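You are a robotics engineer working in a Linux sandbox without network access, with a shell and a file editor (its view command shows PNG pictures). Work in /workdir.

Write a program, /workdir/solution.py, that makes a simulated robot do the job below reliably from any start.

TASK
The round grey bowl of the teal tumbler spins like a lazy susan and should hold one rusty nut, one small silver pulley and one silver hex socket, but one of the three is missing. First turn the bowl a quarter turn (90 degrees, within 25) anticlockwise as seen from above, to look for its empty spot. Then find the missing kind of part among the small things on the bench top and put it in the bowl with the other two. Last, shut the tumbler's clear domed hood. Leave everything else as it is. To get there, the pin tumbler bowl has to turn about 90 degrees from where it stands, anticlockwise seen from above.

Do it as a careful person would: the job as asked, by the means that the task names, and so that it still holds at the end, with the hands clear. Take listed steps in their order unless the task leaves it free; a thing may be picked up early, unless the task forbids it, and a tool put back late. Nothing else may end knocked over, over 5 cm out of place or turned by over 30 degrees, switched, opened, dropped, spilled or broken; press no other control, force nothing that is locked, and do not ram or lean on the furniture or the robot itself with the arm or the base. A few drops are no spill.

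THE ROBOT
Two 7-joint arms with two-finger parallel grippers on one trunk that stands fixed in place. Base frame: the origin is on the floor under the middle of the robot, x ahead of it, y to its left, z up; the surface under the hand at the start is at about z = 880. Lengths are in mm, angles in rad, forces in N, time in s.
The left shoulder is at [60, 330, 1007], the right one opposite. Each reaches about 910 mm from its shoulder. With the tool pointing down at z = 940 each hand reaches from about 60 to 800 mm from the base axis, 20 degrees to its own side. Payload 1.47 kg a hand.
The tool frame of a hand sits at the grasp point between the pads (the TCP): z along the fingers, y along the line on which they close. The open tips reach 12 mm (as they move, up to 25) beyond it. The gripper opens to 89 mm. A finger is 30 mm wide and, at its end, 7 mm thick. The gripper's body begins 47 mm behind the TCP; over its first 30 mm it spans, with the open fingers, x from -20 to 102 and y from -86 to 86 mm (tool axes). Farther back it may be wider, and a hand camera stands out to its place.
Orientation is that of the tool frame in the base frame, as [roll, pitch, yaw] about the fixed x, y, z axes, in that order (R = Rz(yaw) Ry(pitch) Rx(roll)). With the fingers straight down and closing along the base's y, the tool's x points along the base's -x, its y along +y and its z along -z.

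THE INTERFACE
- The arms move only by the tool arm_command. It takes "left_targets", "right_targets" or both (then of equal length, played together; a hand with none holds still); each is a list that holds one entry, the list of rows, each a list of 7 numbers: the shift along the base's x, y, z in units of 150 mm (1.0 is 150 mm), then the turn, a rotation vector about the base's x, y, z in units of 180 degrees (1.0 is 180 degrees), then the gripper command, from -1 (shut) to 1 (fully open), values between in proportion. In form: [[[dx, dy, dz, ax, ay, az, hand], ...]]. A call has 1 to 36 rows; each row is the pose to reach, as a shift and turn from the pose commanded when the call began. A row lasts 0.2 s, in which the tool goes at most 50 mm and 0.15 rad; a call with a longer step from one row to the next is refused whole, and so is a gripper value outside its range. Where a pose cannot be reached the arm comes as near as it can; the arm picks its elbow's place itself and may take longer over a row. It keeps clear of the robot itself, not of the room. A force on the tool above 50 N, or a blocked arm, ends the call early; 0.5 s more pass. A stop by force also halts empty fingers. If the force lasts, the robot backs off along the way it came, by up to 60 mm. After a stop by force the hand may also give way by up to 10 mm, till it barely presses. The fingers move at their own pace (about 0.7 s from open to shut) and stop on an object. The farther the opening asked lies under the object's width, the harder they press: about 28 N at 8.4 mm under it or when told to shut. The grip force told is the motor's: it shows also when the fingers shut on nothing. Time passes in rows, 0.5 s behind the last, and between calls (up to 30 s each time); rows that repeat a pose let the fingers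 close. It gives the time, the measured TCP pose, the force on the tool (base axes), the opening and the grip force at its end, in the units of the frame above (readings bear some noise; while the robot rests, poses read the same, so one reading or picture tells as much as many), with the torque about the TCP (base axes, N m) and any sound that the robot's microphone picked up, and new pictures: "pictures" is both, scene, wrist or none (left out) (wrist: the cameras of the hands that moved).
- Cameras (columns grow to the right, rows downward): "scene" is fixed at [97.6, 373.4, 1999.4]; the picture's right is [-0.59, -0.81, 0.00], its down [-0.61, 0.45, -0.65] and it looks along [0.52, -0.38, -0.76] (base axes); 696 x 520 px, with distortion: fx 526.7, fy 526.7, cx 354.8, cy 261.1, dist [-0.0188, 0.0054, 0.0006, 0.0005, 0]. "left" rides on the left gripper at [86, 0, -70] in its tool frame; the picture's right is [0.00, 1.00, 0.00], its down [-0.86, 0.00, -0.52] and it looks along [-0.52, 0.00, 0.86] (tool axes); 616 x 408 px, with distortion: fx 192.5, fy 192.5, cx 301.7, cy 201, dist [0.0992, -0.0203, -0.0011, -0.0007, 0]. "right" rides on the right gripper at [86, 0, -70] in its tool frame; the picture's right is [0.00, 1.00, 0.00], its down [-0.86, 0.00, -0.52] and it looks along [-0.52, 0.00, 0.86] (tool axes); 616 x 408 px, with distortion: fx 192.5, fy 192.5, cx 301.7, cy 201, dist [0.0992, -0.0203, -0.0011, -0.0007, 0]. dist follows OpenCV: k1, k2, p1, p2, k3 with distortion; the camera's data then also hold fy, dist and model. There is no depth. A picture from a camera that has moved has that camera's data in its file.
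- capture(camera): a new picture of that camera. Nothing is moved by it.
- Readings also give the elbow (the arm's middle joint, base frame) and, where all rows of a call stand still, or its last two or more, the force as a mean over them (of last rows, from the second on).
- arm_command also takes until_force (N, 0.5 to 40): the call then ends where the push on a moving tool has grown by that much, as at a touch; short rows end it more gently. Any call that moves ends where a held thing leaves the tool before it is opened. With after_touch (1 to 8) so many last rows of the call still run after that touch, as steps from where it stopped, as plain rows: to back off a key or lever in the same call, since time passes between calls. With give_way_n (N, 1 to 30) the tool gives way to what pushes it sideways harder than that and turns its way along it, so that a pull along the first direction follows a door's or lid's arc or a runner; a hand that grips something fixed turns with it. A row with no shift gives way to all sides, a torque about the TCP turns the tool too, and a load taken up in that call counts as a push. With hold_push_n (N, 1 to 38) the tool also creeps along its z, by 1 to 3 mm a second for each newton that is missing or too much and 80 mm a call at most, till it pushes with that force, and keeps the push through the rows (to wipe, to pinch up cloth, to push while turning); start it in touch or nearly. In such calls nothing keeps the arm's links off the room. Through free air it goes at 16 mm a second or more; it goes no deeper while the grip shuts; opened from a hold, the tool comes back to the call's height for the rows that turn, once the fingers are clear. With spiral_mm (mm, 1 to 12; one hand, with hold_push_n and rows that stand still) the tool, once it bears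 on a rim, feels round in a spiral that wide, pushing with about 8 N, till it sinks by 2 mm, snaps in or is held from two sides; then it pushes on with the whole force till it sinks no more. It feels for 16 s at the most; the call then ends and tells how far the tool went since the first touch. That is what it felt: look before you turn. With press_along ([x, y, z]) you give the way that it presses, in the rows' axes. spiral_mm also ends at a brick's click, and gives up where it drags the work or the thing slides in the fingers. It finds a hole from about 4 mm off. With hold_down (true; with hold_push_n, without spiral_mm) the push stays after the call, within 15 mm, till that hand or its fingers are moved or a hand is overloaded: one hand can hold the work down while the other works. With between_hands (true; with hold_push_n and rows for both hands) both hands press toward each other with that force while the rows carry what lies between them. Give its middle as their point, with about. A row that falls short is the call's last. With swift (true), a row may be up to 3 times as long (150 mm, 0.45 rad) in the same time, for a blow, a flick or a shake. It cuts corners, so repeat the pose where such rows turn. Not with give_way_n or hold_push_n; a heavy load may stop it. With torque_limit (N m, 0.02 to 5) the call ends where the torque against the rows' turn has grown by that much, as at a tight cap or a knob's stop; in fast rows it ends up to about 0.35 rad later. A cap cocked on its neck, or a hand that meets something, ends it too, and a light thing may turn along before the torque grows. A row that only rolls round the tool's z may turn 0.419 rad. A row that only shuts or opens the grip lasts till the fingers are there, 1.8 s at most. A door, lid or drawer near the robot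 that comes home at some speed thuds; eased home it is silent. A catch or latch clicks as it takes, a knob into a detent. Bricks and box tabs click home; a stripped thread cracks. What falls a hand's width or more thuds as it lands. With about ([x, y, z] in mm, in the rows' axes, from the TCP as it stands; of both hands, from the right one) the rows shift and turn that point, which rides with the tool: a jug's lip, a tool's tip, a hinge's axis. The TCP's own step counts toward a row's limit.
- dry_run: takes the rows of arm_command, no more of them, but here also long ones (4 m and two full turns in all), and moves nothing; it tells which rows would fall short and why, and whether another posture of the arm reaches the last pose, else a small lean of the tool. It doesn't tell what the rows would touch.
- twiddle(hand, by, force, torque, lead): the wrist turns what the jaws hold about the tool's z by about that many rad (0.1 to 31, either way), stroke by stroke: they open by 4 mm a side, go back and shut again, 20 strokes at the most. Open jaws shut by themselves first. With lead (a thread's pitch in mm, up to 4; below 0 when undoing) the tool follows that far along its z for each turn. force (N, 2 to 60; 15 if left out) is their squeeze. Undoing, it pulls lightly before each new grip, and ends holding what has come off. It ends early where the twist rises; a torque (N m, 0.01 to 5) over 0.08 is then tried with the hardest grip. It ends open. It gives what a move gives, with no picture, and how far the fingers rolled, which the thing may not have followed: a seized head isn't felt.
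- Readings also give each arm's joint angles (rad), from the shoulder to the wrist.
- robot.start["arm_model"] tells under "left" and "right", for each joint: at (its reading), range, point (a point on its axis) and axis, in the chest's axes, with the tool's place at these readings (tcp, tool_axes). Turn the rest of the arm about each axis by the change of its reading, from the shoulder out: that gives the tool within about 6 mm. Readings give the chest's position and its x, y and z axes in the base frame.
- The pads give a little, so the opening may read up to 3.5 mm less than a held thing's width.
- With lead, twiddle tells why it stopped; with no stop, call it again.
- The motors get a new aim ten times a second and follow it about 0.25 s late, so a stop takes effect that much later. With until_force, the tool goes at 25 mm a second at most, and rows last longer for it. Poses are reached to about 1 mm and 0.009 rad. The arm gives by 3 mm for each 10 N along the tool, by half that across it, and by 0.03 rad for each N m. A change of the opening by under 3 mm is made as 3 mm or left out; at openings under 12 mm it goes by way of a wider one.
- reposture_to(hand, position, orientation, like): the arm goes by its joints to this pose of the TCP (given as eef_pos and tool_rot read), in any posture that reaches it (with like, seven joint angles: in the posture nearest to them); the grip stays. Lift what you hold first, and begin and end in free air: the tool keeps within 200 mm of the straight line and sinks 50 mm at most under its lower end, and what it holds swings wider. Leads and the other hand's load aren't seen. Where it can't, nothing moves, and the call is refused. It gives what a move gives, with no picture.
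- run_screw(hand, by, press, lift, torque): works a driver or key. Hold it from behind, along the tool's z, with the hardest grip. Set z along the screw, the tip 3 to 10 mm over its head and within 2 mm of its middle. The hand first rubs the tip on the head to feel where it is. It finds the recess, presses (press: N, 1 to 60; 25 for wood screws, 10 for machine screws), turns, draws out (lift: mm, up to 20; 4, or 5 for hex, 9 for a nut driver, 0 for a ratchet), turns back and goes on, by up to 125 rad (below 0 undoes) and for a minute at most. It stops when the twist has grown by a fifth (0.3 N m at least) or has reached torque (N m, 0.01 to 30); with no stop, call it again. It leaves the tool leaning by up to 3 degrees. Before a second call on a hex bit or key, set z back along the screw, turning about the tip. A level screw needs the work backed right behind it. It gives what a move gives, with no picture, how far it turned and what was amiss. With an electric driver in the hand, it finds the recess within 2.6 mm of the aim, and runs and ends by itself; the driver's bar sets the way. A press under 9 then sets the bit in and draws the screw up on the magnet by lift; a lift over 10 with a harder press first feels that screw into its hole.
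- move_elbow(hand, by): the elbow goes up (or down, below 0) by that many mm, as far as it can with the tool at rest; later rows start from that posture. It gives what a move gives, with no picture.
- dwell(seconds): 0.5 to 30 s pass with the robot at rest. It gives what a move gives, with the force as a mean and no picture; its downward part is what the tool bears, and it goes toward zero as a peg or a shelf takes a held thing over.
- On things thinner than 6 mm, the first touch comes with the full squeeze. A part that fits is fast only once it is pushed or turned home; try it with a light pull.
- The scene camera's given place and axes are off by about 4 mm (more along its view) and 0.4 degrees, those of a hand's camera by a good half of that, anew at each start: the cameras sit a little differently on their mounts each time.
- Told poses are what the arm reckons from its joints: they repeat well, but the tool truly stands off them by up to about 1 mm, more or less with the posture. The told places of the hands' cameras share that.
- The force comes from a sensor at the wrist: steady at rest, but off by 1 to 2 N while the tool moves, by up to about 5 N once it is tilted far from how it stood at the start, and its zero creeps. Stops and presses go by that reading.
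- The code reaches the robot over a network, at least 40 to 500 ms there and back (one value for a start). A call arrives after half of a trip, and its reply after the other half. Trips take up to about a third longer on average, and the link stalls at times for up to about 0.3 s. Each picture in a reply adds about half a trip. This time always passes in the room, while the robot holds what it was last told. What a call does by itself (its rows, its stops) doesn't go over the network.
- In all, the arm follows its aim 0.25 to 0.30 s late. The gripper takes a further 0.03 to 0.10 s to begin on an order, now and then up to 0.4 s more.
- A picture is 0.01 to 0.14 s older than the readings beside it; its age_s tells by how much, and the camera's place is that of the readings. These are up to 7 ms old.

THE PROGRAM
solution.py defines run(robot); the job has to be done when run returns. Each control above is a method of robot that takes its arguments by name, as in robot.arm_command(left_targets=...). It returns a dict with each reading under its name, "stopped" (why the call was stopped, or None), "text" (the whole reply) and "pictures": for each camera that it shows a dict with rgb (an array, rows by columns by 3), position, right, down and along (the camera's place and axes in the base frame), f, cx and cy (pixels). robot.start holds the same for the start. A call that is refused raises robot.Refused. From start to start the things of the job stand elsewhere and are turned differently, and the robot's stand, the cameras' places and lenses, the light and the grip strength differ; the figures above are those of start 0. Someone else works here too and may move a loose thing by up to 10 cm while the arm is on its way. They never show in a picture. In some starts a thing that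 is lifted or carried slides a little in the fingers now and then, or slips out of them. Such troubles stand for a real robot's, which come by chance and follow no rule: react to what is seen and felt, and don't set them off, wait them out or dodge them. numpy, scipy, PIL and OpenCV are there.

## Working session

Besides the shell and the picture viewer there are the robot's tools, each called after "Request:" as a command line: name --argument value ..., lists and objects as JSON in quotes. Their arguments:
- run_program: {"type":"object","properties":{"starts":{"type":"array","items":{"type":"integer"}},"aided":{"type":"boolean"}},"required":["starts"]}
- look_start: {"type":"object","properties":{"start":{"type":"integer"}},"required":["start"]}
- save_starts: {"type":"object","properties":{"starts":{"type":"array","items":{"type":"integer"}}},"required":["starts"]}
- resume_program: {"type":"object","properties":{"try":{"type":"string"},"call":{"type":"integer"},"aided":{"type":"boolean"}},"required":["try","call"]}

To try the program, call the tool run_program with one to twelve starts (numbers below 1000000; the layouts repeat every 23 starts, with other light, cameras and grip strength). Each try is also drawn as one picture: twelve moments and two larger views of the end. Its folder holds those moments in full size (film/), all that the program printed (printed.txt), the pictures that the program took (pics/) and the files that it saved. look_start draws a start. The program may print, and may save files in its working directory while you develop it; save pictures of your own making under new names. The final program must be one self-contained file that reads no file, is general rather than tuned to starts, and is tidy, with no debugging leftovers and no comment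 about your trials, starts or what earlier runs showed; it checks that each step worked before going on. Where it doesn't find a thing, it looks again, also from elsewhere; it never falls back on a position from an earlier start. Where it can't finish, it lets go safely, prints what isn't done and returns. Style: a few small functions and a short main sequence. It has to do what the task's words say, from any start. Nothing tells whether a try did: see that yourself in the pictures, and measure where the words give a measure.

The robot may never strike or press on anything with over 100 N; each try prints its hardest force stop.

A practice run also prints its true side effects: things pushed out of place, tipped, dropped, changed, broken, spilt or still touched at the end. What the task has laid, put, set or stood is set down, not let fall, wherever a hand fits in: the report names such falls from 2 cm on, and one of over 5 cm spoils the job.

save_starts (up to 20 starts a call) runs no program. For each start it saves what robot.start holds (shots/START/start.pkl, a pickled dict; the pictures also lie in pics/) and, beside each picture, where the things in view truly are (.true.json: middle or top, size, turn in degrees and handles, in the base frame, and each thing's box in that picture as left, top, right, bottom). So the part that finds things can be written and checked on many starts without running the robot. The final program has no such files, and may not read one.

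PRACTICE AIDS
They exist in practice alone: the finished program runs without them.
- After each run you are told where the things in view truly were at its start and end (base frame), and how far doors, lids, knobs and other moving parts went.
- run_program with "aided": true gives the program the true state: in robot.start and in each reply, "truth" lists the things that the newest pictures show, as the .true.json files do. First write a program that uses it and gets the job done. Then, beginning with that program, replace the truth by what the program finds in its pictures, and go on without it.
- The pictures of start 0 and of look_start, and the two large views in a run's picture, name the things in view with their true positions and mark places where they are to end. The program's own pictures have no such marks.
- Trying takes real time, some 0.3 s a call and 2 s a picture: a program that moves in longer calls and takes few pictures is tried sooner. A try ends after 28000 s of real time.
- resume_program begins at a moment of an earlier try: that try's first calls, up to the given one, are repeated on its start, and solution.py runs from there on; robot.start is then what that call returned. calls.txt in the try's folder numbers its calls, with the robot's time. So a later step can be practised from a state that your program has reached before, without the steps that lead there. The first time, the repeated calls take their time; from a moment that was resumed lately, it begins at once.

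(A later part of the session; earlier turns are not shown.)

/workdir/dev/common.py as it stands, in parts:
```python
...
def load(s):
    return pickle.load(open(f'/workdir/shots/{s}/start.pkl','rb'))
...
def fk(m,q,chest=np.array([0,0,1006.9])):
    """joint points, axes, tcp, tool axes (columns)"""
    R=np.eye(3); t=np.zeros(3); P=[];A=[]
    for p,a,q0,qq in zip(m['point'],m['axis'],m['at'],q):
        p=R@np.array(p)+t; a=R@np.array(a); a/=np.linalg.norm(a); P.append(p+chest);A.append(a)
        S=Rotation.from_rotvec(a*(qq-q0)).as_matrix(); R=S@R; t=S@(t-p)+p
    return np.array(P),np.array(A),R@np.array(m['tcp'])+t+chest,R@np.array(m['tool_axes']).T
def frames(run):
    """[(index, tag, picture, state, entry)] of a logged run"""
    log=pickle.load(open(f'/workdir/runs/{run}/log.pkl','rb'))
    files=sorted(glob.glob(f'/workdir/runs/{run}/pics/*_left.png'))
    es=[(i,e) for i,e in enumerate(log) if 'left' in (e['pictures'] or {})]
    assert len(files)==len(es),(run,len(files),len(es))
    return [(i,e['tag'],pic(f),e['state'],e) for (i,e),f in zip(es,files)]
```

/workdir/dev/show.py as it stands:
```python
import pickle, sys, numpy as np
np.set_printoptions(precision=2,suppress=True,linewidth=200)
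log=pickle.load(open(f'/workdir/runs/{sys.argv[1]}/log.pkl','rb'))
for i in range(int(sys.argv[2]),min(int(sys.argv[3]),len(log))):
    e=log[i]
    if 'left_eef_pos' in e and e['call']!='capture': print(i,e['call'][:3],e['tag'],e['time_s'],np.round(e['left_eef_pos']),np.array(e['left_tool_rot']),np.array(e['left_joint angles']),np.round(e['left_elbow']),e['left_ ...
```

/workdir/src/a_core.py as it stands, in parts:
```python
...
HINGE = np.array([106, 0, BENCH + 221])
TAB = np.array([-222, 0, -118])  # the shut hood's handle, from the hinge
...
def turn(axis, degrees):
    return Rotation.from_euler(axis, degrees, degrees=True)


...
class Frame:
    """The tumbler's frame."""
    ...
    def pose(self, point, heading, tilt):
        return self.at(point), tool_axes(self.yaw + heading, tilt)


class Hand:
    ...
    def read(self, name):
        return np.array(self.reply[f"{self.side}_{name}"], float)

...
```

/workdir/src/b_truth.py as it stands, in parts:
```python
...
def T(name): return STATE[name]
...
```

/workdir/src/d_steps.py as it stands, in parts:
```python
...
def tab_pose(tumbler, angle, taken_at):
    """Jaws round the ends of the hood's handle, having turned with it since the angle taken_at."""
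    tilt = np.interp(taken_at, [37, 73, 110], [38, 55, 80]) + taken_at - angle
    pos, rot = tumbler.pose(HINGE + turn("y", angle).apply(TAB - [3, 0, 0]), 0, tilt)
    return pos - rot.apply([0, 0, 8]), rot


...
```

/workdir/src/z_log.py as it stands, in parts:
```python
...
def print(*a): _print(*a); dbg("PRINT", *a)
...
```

```bash
cd /workdir && for r in runs/009*; do echo $r; grep -v "^tab\|^swung\|^shift\|force on the tool changed\|^lying" $r/notes.txt | cut -c1-130; done
```

```text
runs/009_start28
grasp [608. -88. 916.] (38.0, 10.0, 37.0, 6.3) route 27 -1000.0
width 25.2 28.3 [ 0.1 -1.   2. ]
place [ -23.   10. 1012.] (-24.0, 10.0, 42.8, 9.7)
touched down at [ 0.1 -0.9  1. ] [-0.1  0.6  0.4] 24.8
hood 110.0
hood 73.8
hood 37.0
home [ 0.   0.6 -0.2] [-1.2 -1.4  1.3]
hood -0.0
runs/009_start31
grasp [ 369. -299.  916.] (-20.0, 10.0, 49.0, 13.0) route 32 57.5
width 25.2 27.3 [-0.5  0.3  1. ]
place [ -23.   10. 1012.] (-24.0, 10.0, 43.2, 9.6)
touched down at [ 0.4 -0.1 -0.2] [-0.8  0.1  1.3] 25.2
hood 110.0
hood 73.5
hood 36.8
home [-0.1  0.  -0.7] [-3.  -0.4  5.3]
hood -0.0
runs/009_start32
grasp [ 485. -188.  916.] (0.0, 50.0, 49.0, 13.0) route 34 38.3
width 24.8 28.3 [ 0.4 -1.2 -0.6]
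touched down at [ 0.1  0.1 -0.1] [ 0.2 -1.5  0.3] 24.8
grasp [442.  50. 916.] (-20.0, 10.0, 49.0, 13.0) route 17 66.9
width 0.0 22.2 [-0.2 -0.3  0.5]
PRINT Trying again: the fingers missed the hex socket
grasp [404.  -6. 916.] (-20.0, 10.0, 49.0, 13.0) route 21 65.1
width 24.8 28.3 [ 0.1 -1.   0.4]
place [ -23.   10. 1012.] (-24.0, 10.0, 42.8, 9.7)
touched down at [-0.  -0.1 -0.2] [ 0.1 -0.4  0.8] 24.8
hood 110.0
hood 73.4
hood 36.8
home [0.  0.6 0.1] [ 0.1 -2.5 -0.2]
hood -0.0
runs/009_start34
grasp [506.  79. 916.] (-40.0, 10.0, 49.0, 13.0) route 13 44.6
width 0.0 22.0 [0.2 0.2 0.3]
PRINT Trying again: the fingers missed the hex socket
grasp [432.  44. 916.] (-20.0, 10.0, 49.0, 13.0) route 16 99.4
width 25.2 27.9 [0.4 0.3 0.4]
place [ -23.   10. 1012.] (-24.0, 10.0, 43.2, 9.6)
touched down at [-0.2  0.   0.3] [0.  0.5 0.5] 25.2
PRINT CRASH ~~^^^^^^
  File "solution.py", line 118, in move
    raise Failure("the arm fell short of its aim")
<run_path>.Failure: the arm fell short of its aim

Traceback (most recent call last):
  File "solution.py", line 498, in run
    try: real_run(spy)
         ~~~~~~~~^^^^^
  File "solution.py", line 467, in run
    shut_hood(hand, tumbler)
    ~~~~~~~~~^^^^^^^^^^^^^^^
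  File "solution.py", line 448, in shut_hood
    angle = hood_angle(hand, tumbler)
  File "solution.py", line 204, in hood_angle
    TAG[0] = "hood"; hand.look_from(tumbler.pose([-260, -150, BENCH + 220], 25, 85))
                     ~~~~~~~~~~~~~~^^^^^^^^^^^^^^^^^^^^^^^^^^^^^^^^^^^^^^^^^^^^^^^^^
  File "solution.py", line 140, in look_from
    self.move(pose)
    ~~~~~~~~~^^^^^^
  File "solution.py", line 118, in move
    raise Failure("the arm fell short of its aim")
<run_path>.Failure: the arm fell short of its aim

runs/009_start38
grasp [527. -58. 914.] (-6.0, 60.0, 43.0, 9.9) route 23 9.9
width 25.1 28.1 [-0.9  0.1  0.4]
touched down at [-0.2 -0.4  0.4] [-0.7  0.5  0.4] 25.1
grasp [392.  -0. 916.] (-20.0, 10.0, 49.0, 13.0) route 17 66.9
width 24.7 28.1 [0.2 0.2 0.6]
place [ -23.   10. 1012.] (-24.0, 10.0, 42.7, 9.7)
touched down at [1.  0.5 0.8] [ 0.1 -0.1  0.7] 24.7
hood 110.0
hood 73.1
hood 36.6
home [-0.1 -0.1 -1.4] [-0.2 -2.4  1.7]
hood -0.0
runs/009_start43
grasp [ 781. -104.  916.] (-6.0, 50.0, 31.0, 3.8) route 33 3.8
width 24.8 28.1 [ 0.  -0.3  0.5]
touched down at [ 0.2 -0.5  0.5] [0.  0.  0.8] 24.8
grasp [492. -50. 916.] (-20.0, 10.0, 49.0, 13.0) route 17 66.9
width 25.2 28.0 [ 0.  -0.6  0.3]
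place [ -23.   10. 1012.] (-24.0, 10.0, 43.2, 9.6)
touched down at [-0.3 -0.1 -0.6] [-0.1 -0.3  1. ] 25.2
hood 110.0
hood 73.5
PRINT CRASH ^^^^^^^^
  File "solution.py", line 118, in move
    raise Failure("the arm fell short of its aim")
<run_path>.Failure: the arm fell short of its aim

Traceback (most recent call last):
  File "solution.py", line 498, in run
    try: real_run(spy)
         ~~~~~~~~^^^^^
  File "solution.py", line 467, in run
    shut_hood(hand, tumbler)
    ~~~~~~~~~^^^^^^^^^^^^^^^
  File "solution.py", line 452, in shut_hood
    stroke_hood(hand, tumbler, angle)
    ~~~~~~~~~~~^^^^^^^^^^^^^^^^^^^^^^
  File "solution.py", line 431, in stroke_hood
    hand.move(before)
    ~~~~~~~~~^^^^^^^^
  File "solution.py", line 118, in move
    raise Failure("the arm fell short of its aim")
<run_path>.Failure: the arm fell short of its aim

runs/009_start45
grasp [ 567. -172.  917.] (-48.0, 40.0, 43.0, 10.0) route 23 10.8
width 25.2 27.9 [-1.5  0.6  1. ]
touched down at [0.3 0.2 0. ] [-1.1  0.4  0.5] 25.2
grasp [442. -99. 916.] (-20.0, 10.0, 49.0, 13.0) route 16 66.7
width 25.2 28.3 [0.1 0.4 0.5]
place [ -23.   10. 1012.] (-24.0, 10.0, 43.2, 9.6)
   [ 92 ['heard: thud'] ]
   [ 92 stopped: stopped in row 11 (left hand): the held thing left the tool; [-0.3, 0.3, 0.4] ]
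PRINT Trying again: stopped in row 11 (left hand): the held thing left the tool; the commanded pose is now the measured one
grasp [448. 632. 912.] (6.0, 40.0, 49.0, 13.0) route 52 38.5
width 25.2 27.6 [-0.3 -1.1  1.4]
touched down at [-0.1 -0.6  0.3] [-0.4 -0.7  1.6] 25.2
grasp [ 442. -105.  910.] (6.0, 10.0, 49.0, 13.0) route 17 75.0
width 24.8 28.2 [ 0.  -0.2  0.4]
place [ -23.   10. 1006.] (-24.0, 10.0, 36.8, 6.4)
touched down at [-0.4  0.2  1.9] [-0.2  0.   0.7] 24.8
hood 110.0
hood 73.4
hood 36.8
home [0.2 0.1 0.1] [-1.7 -2.6  3.5]
hood -0.0
```

```bash
cd /workdir
python dev/show.py 009_start34 92 103 | cut -c1-125; echo; python dev/show.py 009_start43 108 127 | cut -c1-125; python - <<'EOF'
import pickle
for r in ('009_start32','009_start34','009_start45'):
    log=pickle.load(open(f'/workdir/runs/{r}/log.pkl','rb')); last=None
    for i,e in enumerate(log):
        s=[t for t in e.get('truth') or [] if 'socket' in t['name']]
        c=s[0]['centre'] if s else None
        if e['call']=='capture' and e['tag'] in('near','grasp') or (c and c!=last and c[2]<900): print(r,i,e['call'],e['tag'],e['time_s'],[round(v) for v in e.get('left_eef_pos',[])],c)
        if c: last=c
EOF
```

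```text
92 arm grasp 148.9 [ 690.  140. 1012.] [-3.14 -0.17 -0.42] [ 2.86 -0.68 -2.24  1.24 -0.54  1.28  0.14] [ 272.  349. 1215.] 25
93 arm grasp 150.0 [ 690.  140. 1012.] [-3.14 -0.17 -0.42] [ 2.86 -0.68 -2.24  1.24 -0.54  1.28  0.14] [ 272.  349. 1215.] 36
94 arm grasp 152.7 [ 691.  141. 1105.] [ 3.14 -0.17 -0.42] [ 3.03 -0.74 -2.24  0.82 -0.58  1.6   0.09] [ 284.  315. 1202.] 36
95 arm grasp 156.6 [ 514.  131. 1100.] [-3.14 -0.17 -0.42] [ 2.38  0.19 -2.07  1.8   0.2   1.26 -0.15] [  69.  275. 1299.] 36
96 arm bowl 158.6 [ 594.  131. 1110.] [-3.14 -0.78 -0.01] [ 2.25  0.47 -1.97  2.13  0.32  0.46  0.18] [  25.  210. 1277.] 88.
98 arm bowl 160.0 [ 514.  130. 1099.] [-3.14 -0.79 -0.01] [ 2.58  0.7  -2.21  2.36  0.47  0.51  0.13] [ -58.  207. 1251.] 88.
99 arm tumbler 161.2 [ 514.  131. 1180.] [-3.14 -1.04 -0.01] [ 2.62  0.81 -2.27  2.37  0.48  0.36  0.13] [ -83.  201. 1234.] 
100 mov tumbler 162.8 [ 514.  130. 1180.] [-3.14 -1.05 -0.01] [ 2.92  0.63 -2.54  2.39 -0.21  0.32  0.64] [ -68.  271. 1269.]
102 arm hood 165.0 [ 466.    9. 1116.] [-3.05 -1.4   0.26] [ 2.51  1.02 -1.82  2.24 -0.5   0.59  1.58] [-106.  145. 1171.] 88

108 arm hood 212.9 [ 454.  -68. 1101.] [ 3.13 -1.48  0.45] [ 2.33  0.93 -1.51  1.9  -0.67  0.95  1.81] [ -64.  122. 1181.] 88
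109 mov hood 214.7 [ 454.  -69. 1101.] [ 3.13 -1.48  0.45] [ 1.93  0.38 -0.8   1.84 -1.25  1.41  2.08] [  46.  183. 1265.] 88
111 arm hood2 218.1 [ 484.   80. 1330.] [ 3.13 -1.4   0.01] [ 1.89 -0.72 -0.61  2.08 -1.76  1.38  1.43] [ 139.  474. 1255.] 8
112 mov hood2 219.6 [ 484.   80. 1330.] [ 3.13 -1.4   0.01] [ 1.44 -0.57 -0.41  2.08 -1.57  1.1   1.45] [  65.  448. 1280.] 8
114 arm tab 222.1 [ 719.   80. 1365.] [ 3.12 -1.39  0.02] [ 1.16  0.28 -0.93  1.37 -0.67  0.33  0.92] [ 143.  244. 1280.] 88.
116 arm tab 226.5 [ 778.   80. 1355.] [ 3.13 -1.4   0.01] [ 0.85  0.49 -0.72  1.13 -0.4   0.31  0.73] [ 199.  224. 1248.] 88.
117 arm tab 228.3 [ 778.   80. 1355.] [ 3.13 -1.4   0.01] [ 0.85  0.49 -0.72  1.13 -0.39  0.31  0.72] [ 200.  224. 1247.] 69.
118 arm tab 232.3 [ 635.   80. 1281.] [ 0.   -1.1   3.14] [ 1.5   1.67 -2.1   2.11 -0.09 -0.57  1.77] [ 127.   40. 1005.] 69.
119 arm tab 233.5 [ 635.   81. 1280.] [-0.01 -1.1  -3.13] [ 1.5   1.66 -2.1   2.11 -0.1  -0.57  1.77] [ 128.   40. 1006.] 88.
120 arm tab 234.8 [ 564.   81. 1243.] [-0.02 -1.1  -3.13] [ 1.73  1.79 -2.07  2.4  -0.12 -0.59  1.78] [ 60.  35. 968.] 88.8 [
121 arm hood 238.3 [ 454.  -70. 1100.] [-3.09 -1.48  0.39] [ 1.64  1.03 -0.87  1.05  2.35 -1.31 -1.36] [  82.   59. 1128.] 88
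122 mov hood 239.9 [ 453.  -70. 1100.] [-3.1  -1.48  0.4 ] [ 1.4   0.89 -0.31  1.11  1.9  -1.51 -1.19] [ 119.   78. 1154.] 88
124 arm hood2 242.5 [ 484.   80. 1330.] [-3.13 -1.4  -0.01] [ 1.42 -0.08 -0.33  1.65  1.74 -1.09 -1.66] [  81.  307. 1303.] 8
126 arm tab 244.5 [ 558.   79. 1322.] [-3.13 -1.08 -0.01] [ 0.89  0.47 -0.34  0.56  2.69 -1.23 -2.55] [ 185.  204. 1246.] 88.
009_start32 0 start other 0.0 [327, 330, 1229] [496.0, -188.0, 897.0]Traceback (most recent call last):
  File "<stdin>", line 7, in <module>
KeyError: 'time_s'
```

```bash
cd /workdir && cat > dev/ik.py <<'EOF'
import sys; sys.path.insert(0,'/workdir/dev')
from common import *
M=load(0)['arm_model']['left']
RANGE=np.array(M['range'])
def jac(q):
    P,A,t,R=fk(M,q); return np.vstack([np.cross(A,t-P).T/1000,A.T]),t,R
def step(q,pos,Rm,n=4,pull=None,k=0):
    for _ in range(n):
        J,t,R=jac(q); e=np.r_[(pos-t)/1000,Rotation.from_matrix(Rm@R.T).as_rotvec()]
        Ji=J.T@np.linalg.inv(J@J.T+1e-5*np.eye(6)); q=q+Ji@e
        if pull is not None: q=q+(np.eye(7)-Ji@J)@(pull-q)*k
        q=np.clip(q,RANGE[:,0],RANGE[:,1])
    return q
def go(q,pos,rot,**kw):
    _,_,t,R=fk(M,q); r0=Rotation.from_matrix(R); v=(rot*r0.inv()).as_rotvec()
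    n=int(max(np.linalg.norm(pos-t)/20,np.linalg.norm(v)/0.07))+1; Q=[]
    for s in np.arange(1,n+1)/n:
        q=step(q,t+(pos-t)*s,(Rotation.from_rotvec(v*s)*r0).as_matrix(),2,**kw); Q.append(q)
    return np.array(Q)
if __name__=='__main__':
    np.set_printoptions(precision=2,suppress=True,linewidth=200)
    for r,idx in (('009_start43',(108,111,114,116,124)),('009_start34',(96,98,99,102)),('008_start0',(64,66,68,69,81))):
        log=pickle.load(open(f'/workdir/runs/{r}/log.pkl','rb'))
        for i in idx:
            a,b=log[i-1],log[i]; j=i-1
            while 'left_joint angles' not in log[j]: j-=1
            q0=np.array(log[j]['left_joint angles']); q1=np.array(b['left_joint angles'])
            Q=go(q0,np.array(b['left_eef_pos']),Rotation.from_euler('xyz',b['left_tool_rot']))
            print(r,i,'from',q0,'sim',q1,'diff',Q[-1]-q1)
EOF
python dev/ik.py; python - <<'EOF'
import pickle
for r in ('009_start32','009_start34','009_start45'):
    log=pickle.load(open(f'/workdir/runs/{r}/log.pkl','rb')); last=None
    for i,e in enumerate(log):
        s=[t for t in e.get('truth') or [] if 'socket' in t['name']]
        c=s[0]['centre'] if s else None
        if e['call']=='capture' and e['tag'] in('near','grasp') or (c and c!=last and c[2]<900): print(r,i,e['call'],e['tag'],e.get('time_s'),[round(v) for v in e.get('left_eef_pos',[])],c)
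        if c: last=c
EOF
```

```text
009_start43 108 from [ 2.76  0.64 -2.31  2.29 -0.1   0.36  0.66] sim [ 2.33  0.93 -1.51  1.9  -0.67  0.95  1.81] diff [-0.01  0.44 -0.2   0.04  0.61 -0.15 -0.4 ]
009_start43 111 from [ 1.93  0.38 -0.8   1.84 -1.25  1.41  2.08] sim [ 1.89 -0.72 -0.61  2.08 -1.76  1.38  1.43] diff [ 0.04 -0.02 -0.02  0.   -0.02  0.03 -0.01]
009_start43 114 from [ 1.44 -0.57 -0.41  2.08 -1.57  1.1   1.45] sim [ 1.16  0.28 -0.93  1.37 -0.67  0.33  0.92] diff [ 0.03  0.01 -0.04  0.    0.04 -0.01 -0.02]
009_start43 116 from [ 1.16  0.28 -0.93  1.37 -0.67  0.33  0.92] sim [ 0.85  0.49 -0.72  1.13 -0.4   0.31  0.73] diff [ 0.01  0.   -0.01  0.    0.02 -0.   -0.01]
009_start43 124 from [ 1.4   0.89 -0.31  1.11  1.9  -1.51 -1.19] sim [ 1.42 -0.08 -0.33  1.65  1.74 -1.09 -1.66] diff [ 0.06 -0.   -0.05  0.   -0.01 -0.    0.  ]
009_start34 96 from [ 2.38  0.19 -2.07  1.8   0.2   1.26 -0.15] sim [ 2.25  0.47 -1.97  2.13  0.32  0.46  0.18] diff [-0.    0.    0.   -0.    0.01  0.   -0.  ]
009_start34 98 from [ 2.25  0.47 -1.97  2.13  0.32  0.46  0.18] sim [ 2.58  0.7  -2.21  2.36  0.47  0.51  0.13] diff [ 0.01 -0.01 -0.01  0.   -0.02 -0.    0.01]
009_start34 99 from [ 2.58  0.7  -2.21  2.36  0.47  0.51  0.13] sim [ 2.62  0.81 -2.27  2.37  0.48  0.36  0.13] diff [-0.    0.    0.   -0.    0.01  0.   -0.01]
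009_start34 102 from [ 2.92  0.63 -2.54  2.39 -0.21  0.32  0.64] sim [ 2.51  1.02 -1.82  2.24 -0.5   0.59  1.58] diff [-0.04  0.17 -0.01  0.02  0.3  -0.06 -0.22]
008_start0 64 from [ 0.81 -0.78 -0.01  2.48 -0.98  0.84  1.24] sim [ 0.62 -1.07  0.36  2.84 -1.61  0.77  1.98] diff [-0. -0.  0. -0.  0. -0. -0.]
008_start0 66 from [ 0.62 -1.07  0.36  2.84 -1.61  0.77  1.98] sim [ 0.18 -0.39  1.12  2.25 -1.32  1.48  2.05] diff [ 0.01  0.01 -0.01 -0.   -0.    0.01  0.  ]
008_start0 68 from [ 0.18 -0.39  1.12  2.25 -1.32  1.48  2.05] sim [ 0.7  -1.05  0.24  2.75 -1.25  0.78  1.59] diff [ 0.01  0.   -0.   -0.   -0.    0.01  0.  ]
008_start0 69 from [ 0.7  -1.05  0.24  2.75 -1.25  0.78  1.59] sim [ 0.56 -0.2  -0.14  1.77 -1.2   0.46  1.21] diff [ 0.03 -0.   -0.02 -0.   -0.01  0.01 -0.  ]
008_start0 81 from [ 0.89 -1.01  0.14  2.74 -1.34  0.93  1.64] sim [ 1.02 -0.48 -0.24  1.87 -0.83  1.09  0.91] diff [-0.01  0.    0.   -0.    0.   -0.   -0.  ]
009_start32 0 start other 0.0 [327, 330, 1229] [496.0, -188.0, 897.0]
009_start32 55 capture near None [] [496.0, -188.0, 897.0]
009_start32 57 capture grasp None [] [496.0, -188.0, 897.0]
009_start32 58 arm_command grasp 95.6 [485, -188, 916] [496.0, -189.0, 897.0]
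009_start32 62 arm_command grasp 107.3 [433, 50, 916] [444.0, 49.0, 897.0]
009_start32 87 capture near None [] [444.0, 49.0, 897.0]
009_start32 88 arm_command grasp 142.1 [442, 50, 916] [406.0, -7.0, 897.0]
009_start32 89 capture grasp None [] [406.0, -7.0, 897.0]
009_start32 114 capture near None [] [406.0, -7.0, 897.0]
009_start32 116 capture grasp None [] [406.0, -7.0, 897.0]
009_start32 117 arm_command grasp 180.7 [403, -6, 916] [406.0, -8.0, 897.0]
009_start34 0 start other 0.0 [327, 330, 1230] [508.0, 77.0, 897.0]
009_start34 56 capture near None [] [508.0, 77.0, 897.0]
009_start34 57 arm_command grasp 93.2 [506, 78, 916] [434.0, 43.0, 897.0]
009_start34 58 capture grasp None [] [434.0, 43.0, 897.0]
009_start34 84 capture near None [] [434.0, 43.0, 897.0]
009_start34 86 capture grasp None [] [434.0, 43.0, 897.0]
009_start45 0 start other 0.0 [327, 330, 1229] [573.0, -179.0, 897.0]
009_start45 54 capture near None [] [573.0, -179.0, 897.0]
009_start45 56 capture grasp None [] [573.0, -179.0, 897.0]
009_start45 61 arm_command grasp 109.6 [438, -93, 917] [444.0, -100.0, 897.0]
009_start45 87 capture near None [] [444.0, -100.0, 897.0]
009_start45 89 capture grasp None [] [444.0, -100.0, 897.0]
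009_start45 92 arm_command grasp 154.9 [455, -25, 1043] [508.0, 160.0, 893.0]
009_start45 93 arm_command grasp 156.8 [454, -24, 1094] [474.0, 480.0, 893.0]
009_start45 94 arm_command grasp 158.5 [463, 30, 1100] [460.0, 619.0, 893.0]
009_start45 95 arm_command bowl 160.3 [544, 30, 1110] [458.0, 633.0, 893.0]
009_start45 118 capture near None [] [458.0, 633.0, 893.0]
009_start45 120 capture grasp None [] [458.0, 633.0, 893.0]
009_start45 121 arm_command grasp 201.6 [448, 632, 912] [459.0, 633.0, 893.0]
009_start45 126 arm_command grasp 222.6 [434, -102, 912] [445.0, -101.0, 893.0]
009_start45 127 arm_command grasp 223.6 [434, -102, 912] [445.0, -105.0, 893.0]
009_start45 152 capture near None [] [445.0, -105.0, 893.0]
009_start45 154 capture grasp None [] [445.0, -105.0, 893.0]
009_start45 155 arm_command grasp 264.1 [442, -104, 910] [445.0, -104.0, 892.0]
```

```bash
cd /workdir
cat > dev/post.py <<'EOF'
from ik import *
exec(open('/workdir/src/a_core.py').read()); exec(open('/workdir/src/d_steps.py').read())
np.set_printoptions(precision=2,suppress=True,linewidth=200)
def repost(pose,like):
    q=np.array(like,float); q=go(q,*pose)[-1]
    return step(step(q,pose[0],pose[1].as_matrix(),30,np.array(like),0.3),pose[0],pose[1].as_matrix(),4)
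def seq(q,poses):
    Q=[]
    for p in poses:
        Q.append(go(q,*p)); q=Q[-1][-1]
    Q=np.vstack(Q); return Q
def rep(Q):
    E=np.array([fk(M,q)[0][3] for q in Q[::3]])
    return f"q6>{Q[:,5].min():5.2f} lim{np.minimum(Q-RANGE[:,0],RANGE[:,1]-Q).min():5.2f} ez{E[:,2].min():5.0f} dq{abs(np.diff(Q,axis=0)).max():.2f}"
for like in ([0.6,-0.7,0.2,2.3,-1.1,0.9,1.3],[0.2,-0.8,0.7,2.3,-1.3,1.0,1.5],[-0.2,-0.7,1.0,2.3,-1.2,0.9,1.5],[0.9,-1.1,0.3,2.3,-1.4,1.4,1.4],[0.3,-1.2,0.7,2.3,-1.4,1.2,1.5]):
  print(like)
  for B in ((614,130),(664,180),(714,130),(714,80),(664,30)):
    T=Frame(*B); rest=T.pose([-300,0,1300],0,70); q=repost(rest,like); out=[]
    views=[T.pose([-260,-150,1100],0,85),T.pose([-230,0,1330],0,80)]
    for a in (110,73,37):
        p,r=tab_pose(T,a,a); e=tab_pose(T,a-37,a)
        Q=seq(q,views[1:]+[(p+r.apply([0,0,-60]),r),(p,r)]+[tab_pose(T,x,a) for x in np.linspace(a,a-37,6)[1:]]+[(e[0]+e[1].apply([0,0,-80]),e[1]),views[0],rest])
        out.append(rep(Q))
    print('  ',B,np.round(fk(M,q)[0][3]),' | '.join(out))
EOF
cd dev && python post.py
```

```text
[0.6, -0.7, 0.2, 2.3, -1.1, 0.9, 1.3]
   (614, 130) [ -97.  474. 1215.] q6> 0.36 lim 0.49 ez 1219 dq0.24 | q6> 0.54 lim 0.30 ez 1219 dq0.19 | q6> 0.46 lim 0.30 ez 1219 dq0.25
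   (664, 180) [ -99.  482. 1207.] q6> 0.17 lim 0.32 ez 1211 dq0.36 | q6> 0.39 lim 0.31 ez 1211 dq0.23 | q6> 0.33 lim 0.34 ez 1211 dq0.30
   (714, 130) [ -69.  434. 1254.] q6> 0.21 lim 0.39 ez 1256 dq0.34 | q6> 0.43 lim 0.51 ez 1258 dq0.23 | q6> 0.36 lim 0.47 ez 1258 dq0.27
   (714, 80) [ -51.  407. 1272.] q6> 0.35 lim 0.49 ez 1262 dq0.26 | q6> 0.52 lim 0.61 ez 1276 dq0.20 | q6> 0.46 lim 0.55 ez 1276 dq0.23
   (664, 30) [ -49.  395. 1276.] q6> 0.53 lim 0.61 ez 1275 dq0.18 | q6> 0.67 lim 0.63 ez 1279 dq0.16 | q6> 0.60 lim 0.63 ez 1279 dq0.19
[0.2, -0.8, 0.7, 2.3, -1.3, 1.0, 1.5]
   (614, 130) [-116.  459. 1209.] q6> 0.35 lim 0.49 ez 1214 dq0.23 | q6> 0.45 lim 0.31 ez 1214 dq0.22 | q6> 0.38 lim 0.31 ez 1214 dq0.28
   (664, 180) [-115.  466. 1205.] q6> 0.18 lim 0.34 ez 1211 dq0.35 | q6> 0.32 lim 0.33 ez 1209 dq0.27 | q6> 0.27 lim 0.35 ez 1208 dq0.33
   (714, 130) [ -89.  413. 1251.] q6> 0.25 lim 0.40 ez 1257 dq0.30 | q6> 0.38 lim 0.52 ez 1256 dq0.25 | q6> 0.33 lim 0.47 ez 1257 dq0.29
   (714, 80) [ -74.  384. 1267.] q6> 0.40 lim 0.49 ez 1261 dq0.23 | q6> 0.48 lim 0.61 ez 1271 dq0.21 | q6> 0.43 lim 0.56 ez 1271 dq0.24
   (664, 30) [ -76.  376. 1268.] q6> 0.58 lim 0.58 ez 1271 dq0.17 | q6> 0.61 lim 0.64 ez 1271 dq0.17 | q6> 0.56 lim 0.63 ez 1271 dq0.20
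[-0.2, -0.7, 1.0, 2.3, -1.2, 0.9, 1.5]
   (614, 130) [-145.  431. 1198.] q6> 0.31 lim 0.39 ez 1203 dq0.23 | q6> 0.19 lim 0.32 ez 1162 dq0.33 | q6> 0.15 lim 0.33 ez 1203 dq0.42
   (664, 180) [-143.  432. 1200.] q6> 0.19 lim 0.32 ez 1208 dq0.32 | q6> 0.12 lim 0.37 ez 1205 dq0.43 | q6> 0.11 lim 0.31 ez 1204 dq0.49
   (714, 130) [-112.  381. 1244.] q6> 0.32 lim 0.36 ez 1251 dq0.27 | q6> 0.29 lim 0.47 ez 1251 dq0.29 | q6> 0.28 lim 0.46 ez 1251 dq0.32
   (714, 80) [ -97.  356. 1258.] q6> 0.43 lim 0.44 ez 1257 dq0.21 | q6> 0.41 lim 0.57 ez 1263 dq0.23 | q6> 0.40 lim 0.57 ez 1263 dq0.26
   (664, 30) [-102.  352. 1256.] q6> 0.56 lim 0.52 ez 1259 dq0.17 | q6> 0.51 lim 0.48 ez 1252 dq0.28 | q6> 0.51 lim 0.64 ez 1259 dq0.22
[0.9, -1.1, 0.3, 2.3, -1.4, 1.4, 1.4]
   (614, 130) [ -35.  507. 1226.] q6> 0.38 lim 0.47 ez 1229 dq0.27 | q6> 0.77 lim 0.29 ez 1229 dq0.14 | q6> 0.67 lim 0.28 ez 1229 dq0.19
   (664, 180) [ -30.  529. 1208.] q6>-0.93 lim 0.00 ez  962 dq0.90 | q6> 0.67 lim 0.27 ez 1210 dq0.16 | q6> 0.58 lim 0.30 ez 1208 dq0.21
   (714, 130) [ -15.  478. 1254.] q6>-0.75 lim 0.00 ez  961 dq0.68 | q6> 0.56 lim 0.49 ez 1256 dq0.19 | q6> 0.45 lim 0.47 ez 1255 dq0.23
   (714, 80) [  -7.  439. 1275.] q6> 0.24 lim 0.48 ez 1262 dq0.32 | q6> 0.60 lim 0.59 ez 1278 dq0.19 | q6> 0.50 lim 0.54 ez 1278 dq0.21
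   (664, 30) [  -8.  417. 1283.] q6> 0.47 lim 0.61 ez 1275 dq0.22 | q6> 0.75 lim 0.63 ez 1285 dq0.15 | q6> 0.64 lim 0.62 ez 1285 dq0.17
[0.3, -1.2, 0.7, 2.3, -1.4, 1.2, 1.5]
   (614, 130) [-104.  468. 1213.] q6> 0.35 lim 0.50 ez 1218 dq0.24 | q6> 0.51 lim 0.30 ez 1218 dq0.20 | q6> 0.43 lim 0.30 ez 1218 dq0.26
   (664, 180) [-100.  481. 1207.] q6> 0.18 lim 0.32 ez 1211 dq0.36 | q6> 0.39 lim 0.31 ez 1210 dq0.24 | q6> 0.33 lim 0.34 ez 1211 dq0.30
   (714, 130) [ -78.  425. 1253.] q6> 0.23 lim 0.40 ez 1257 dq0.32 | q6> 0.41 lim 0.52 ez 1257 dq0.24 | q6> 0.35 lim 0.47 ez 1258 dq0.28
   (714, 80) [ -66.  393. 1269.] q6> 0.38 lim 0.49 ez 1262 dq0.24 | q6> 0.49 lim 0.61 ez 1273 dq0.21 | q6> 0.44 lim 0.56 ez 1273 dq0.24
   (664, 30) [ -69.  381. 1270.] q6> 0.56 lim 0.59 ez 1273 dq0.18 | q6> 0.63 lim 0.64 ez 1273 dq0.17 | q6> 0.57 lim 0.63 ez 1273 dq0.20
```

```bash
cd /workdir/dev && cat > post2.py <<'EOF'
src=open('post.py').read(); exec(src[:src.index('for like in')])
def tp(T,angle,tilt):
    pos, rot = T.pose(HINGE + turn("y", angle).apply(TAB - [3, 0, 0]), 0, tilt)
    return pos - rot.apply([0, 0, 8]), rot
for like in ([0.6,-0.7,0.2,2.3,-1.1,0.9,1.3],[0.3,-0.8,0.6,2.3,-1.25,1.0,1.45]):
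 for t0,t1,tv in ((80,117,80),(80,95,80),(90,127,90),(100,137,95),(100,125,80),(110,135,95)):
  out=[]
  for B in ((614,130),(664,180),(714,130),(714,80)):
    T=Frame(*B); rest=T.pose([-300,0,1300],0,70); q=repost(rest,like)
    p,r=tp(T,110,t0); e=tp(T,73,t1)
    Q=seq(q,[T.pose([-230,0,1330],0,tv),(p+r.apply([0,0,-60]),r),(p,r)]+[tp(T,110-37*s,t0+(t1-t0)*s) for s in np.linspace(0,1,6)[1:]]+[(e[0]+e[1].apply([0,0,-80]),e[1]),rest])
    out.append(rep(Q)+f" q4>{Q[:,3].min():.1f}")
  print(t0,t1,' | '.join(out))
EOF
python post2.py
```

```text
80 117 q6> 0.36 lim 0.50 ez 1214 dq0.24 q4>1.6 | q6> 0.17 lim 0.32 ez 1209 dq0.36 q4>1.5 | q6> 0.21 lim 0.39 ez 1255 dq0.34 q4>1.2 | q6> 0.35 lim 0.49 ez 1262 dq0.26 q4>1.1
80 95 q6> 0.37 lim 0.68 ez 1219 dq0.16 q4>1.6 | q6> 0.20 lim 0.69 ez 1214 dq0.20 q4>1.5 | q6> 0.25 lim 0.86 ez 1260 dq0.18 q4>1.2 | q6> 0.38 lim 0.93 ez 1262 dq0.14 q4>1.1
90 127 q6> 0.33 lim 0.40 ez 1212 dq0.22 q4>1.6 | q6> 0.15 lim 0.24 ez 1205 dq0.33 q4>1.5 | q6> 0.24 lim 0.30 ez 1255 dq0.31 q4>1.2 | q6> 0.38 lim 0.37 ez 1267 dq0.25 q4>1.1
100 137 q6> 0.44 lim 0.31 ez 1213 dq0.14 q4>1.7 | q6> 0.28 lim 0.16 ez 1204 dq0.19 q4>1.5 | q6> 0.32 lim 0.22 ez 1255 dq0.21 q4>1.2 | q6> 0.43 lim 0.26 ez 1266 dq0.19 q4>1.2
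100 125 q6> 0.44 lim 0.42 ez 1213 dq0.15 q4>1.7 | q6> 0.28 lim 0.25 ez 1205 dq0.20 q4>1.5 | q6> 0.31 lim 0.32 ez 1256 dq0.18 q4>1.2 | q6> 0.42 lim 0.39 ez 1266 dq0.15 q4>1.2
110 135 q6> 0.59 lim 0.32 ez 1212 dq0.14 q4>1.8 | q6> 0.49 lim 0.17 ez 1204 dq0.18 q4>1.6 | q6> 0.52 lim 0.23 ez 1255 dq0.17 q4>1.3 | q6> 0.59 lim 0.28 ez 1266 dq0.15 q4>1.2
80 117 q6> 0.35 lim 0.50 ez 1211 dq0.23 q4>1.6 | q6> 0.18 lim 0.33 ez 1208 dq0.35 q4>1.5 | q6> 0.24 lim 0.40 ez 1255 dq0.31 q4>1.2 | q6> 0.39 lim 0.49 ez 1261 dq0.24 q4>1.1
80 95 q6> 0.36 lim 0.68 ez 1215 dq0.17 q4>1.6 | q6> 0.21 lim 0.68 ez 1214 dq0.20 q4>1.5 | q6> 0.28 lim 0.84 ez 1258 dq0.17 q4>1.2 | q6> 0.41 lim 0.91 ez 1261 dq0.15 q4>1.1
90 127 q6> 0.33 lim 0.36 ez 1207 dq0.21 q4>1.6 | q6> 0.16 lim 0.25 ez 1203 dq0.32 q4>1.5 | q6> 0.30 lim 0.30 ez 1252 dq0.28 q4>1.2 | q6> 0.44 lim 0.36 ez 1266 dq0.23 q4>1.1
100 137 q6> 0.44 lim 0.28 ez 1207 dq0.16 q4>1.7 | q6> 0.29 lim 0.18 ez 1202 dq0.22 q4>1.5 | q6> 0.36 lim 0.20 ez 1251 dq0.21 q4>1.2 | q6> 0.50 lim 0.23 ez 1265 dq0.19 q4>1.2
100 125 q6> 0.43 lim 0.38 ez 1208 dq0.17 q4>1.7 | q6> 0.29 lim 0.26 ez 1203 dq0.23 q4>1.5 | q6> 0.35 lim 0.31 ez 1253 dq0.21 q4>1.2 | q6> 0.47 lim 0.39 ez 1266 dq0.17 q4>1.2
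110 135 q6> 0.49 lim 0.29 ez 1207 dq0.15 q4>1.8 | q6> 0.39 lim 0.19 ez 1203 dq0.21 q4>1.6 | q6> 0.40 lim 0.22 ez 1251 dq0.20 q4>1.3 | q6> 0.50 lim 0.25 ez 1264 dq0.17 q4>1.3
```

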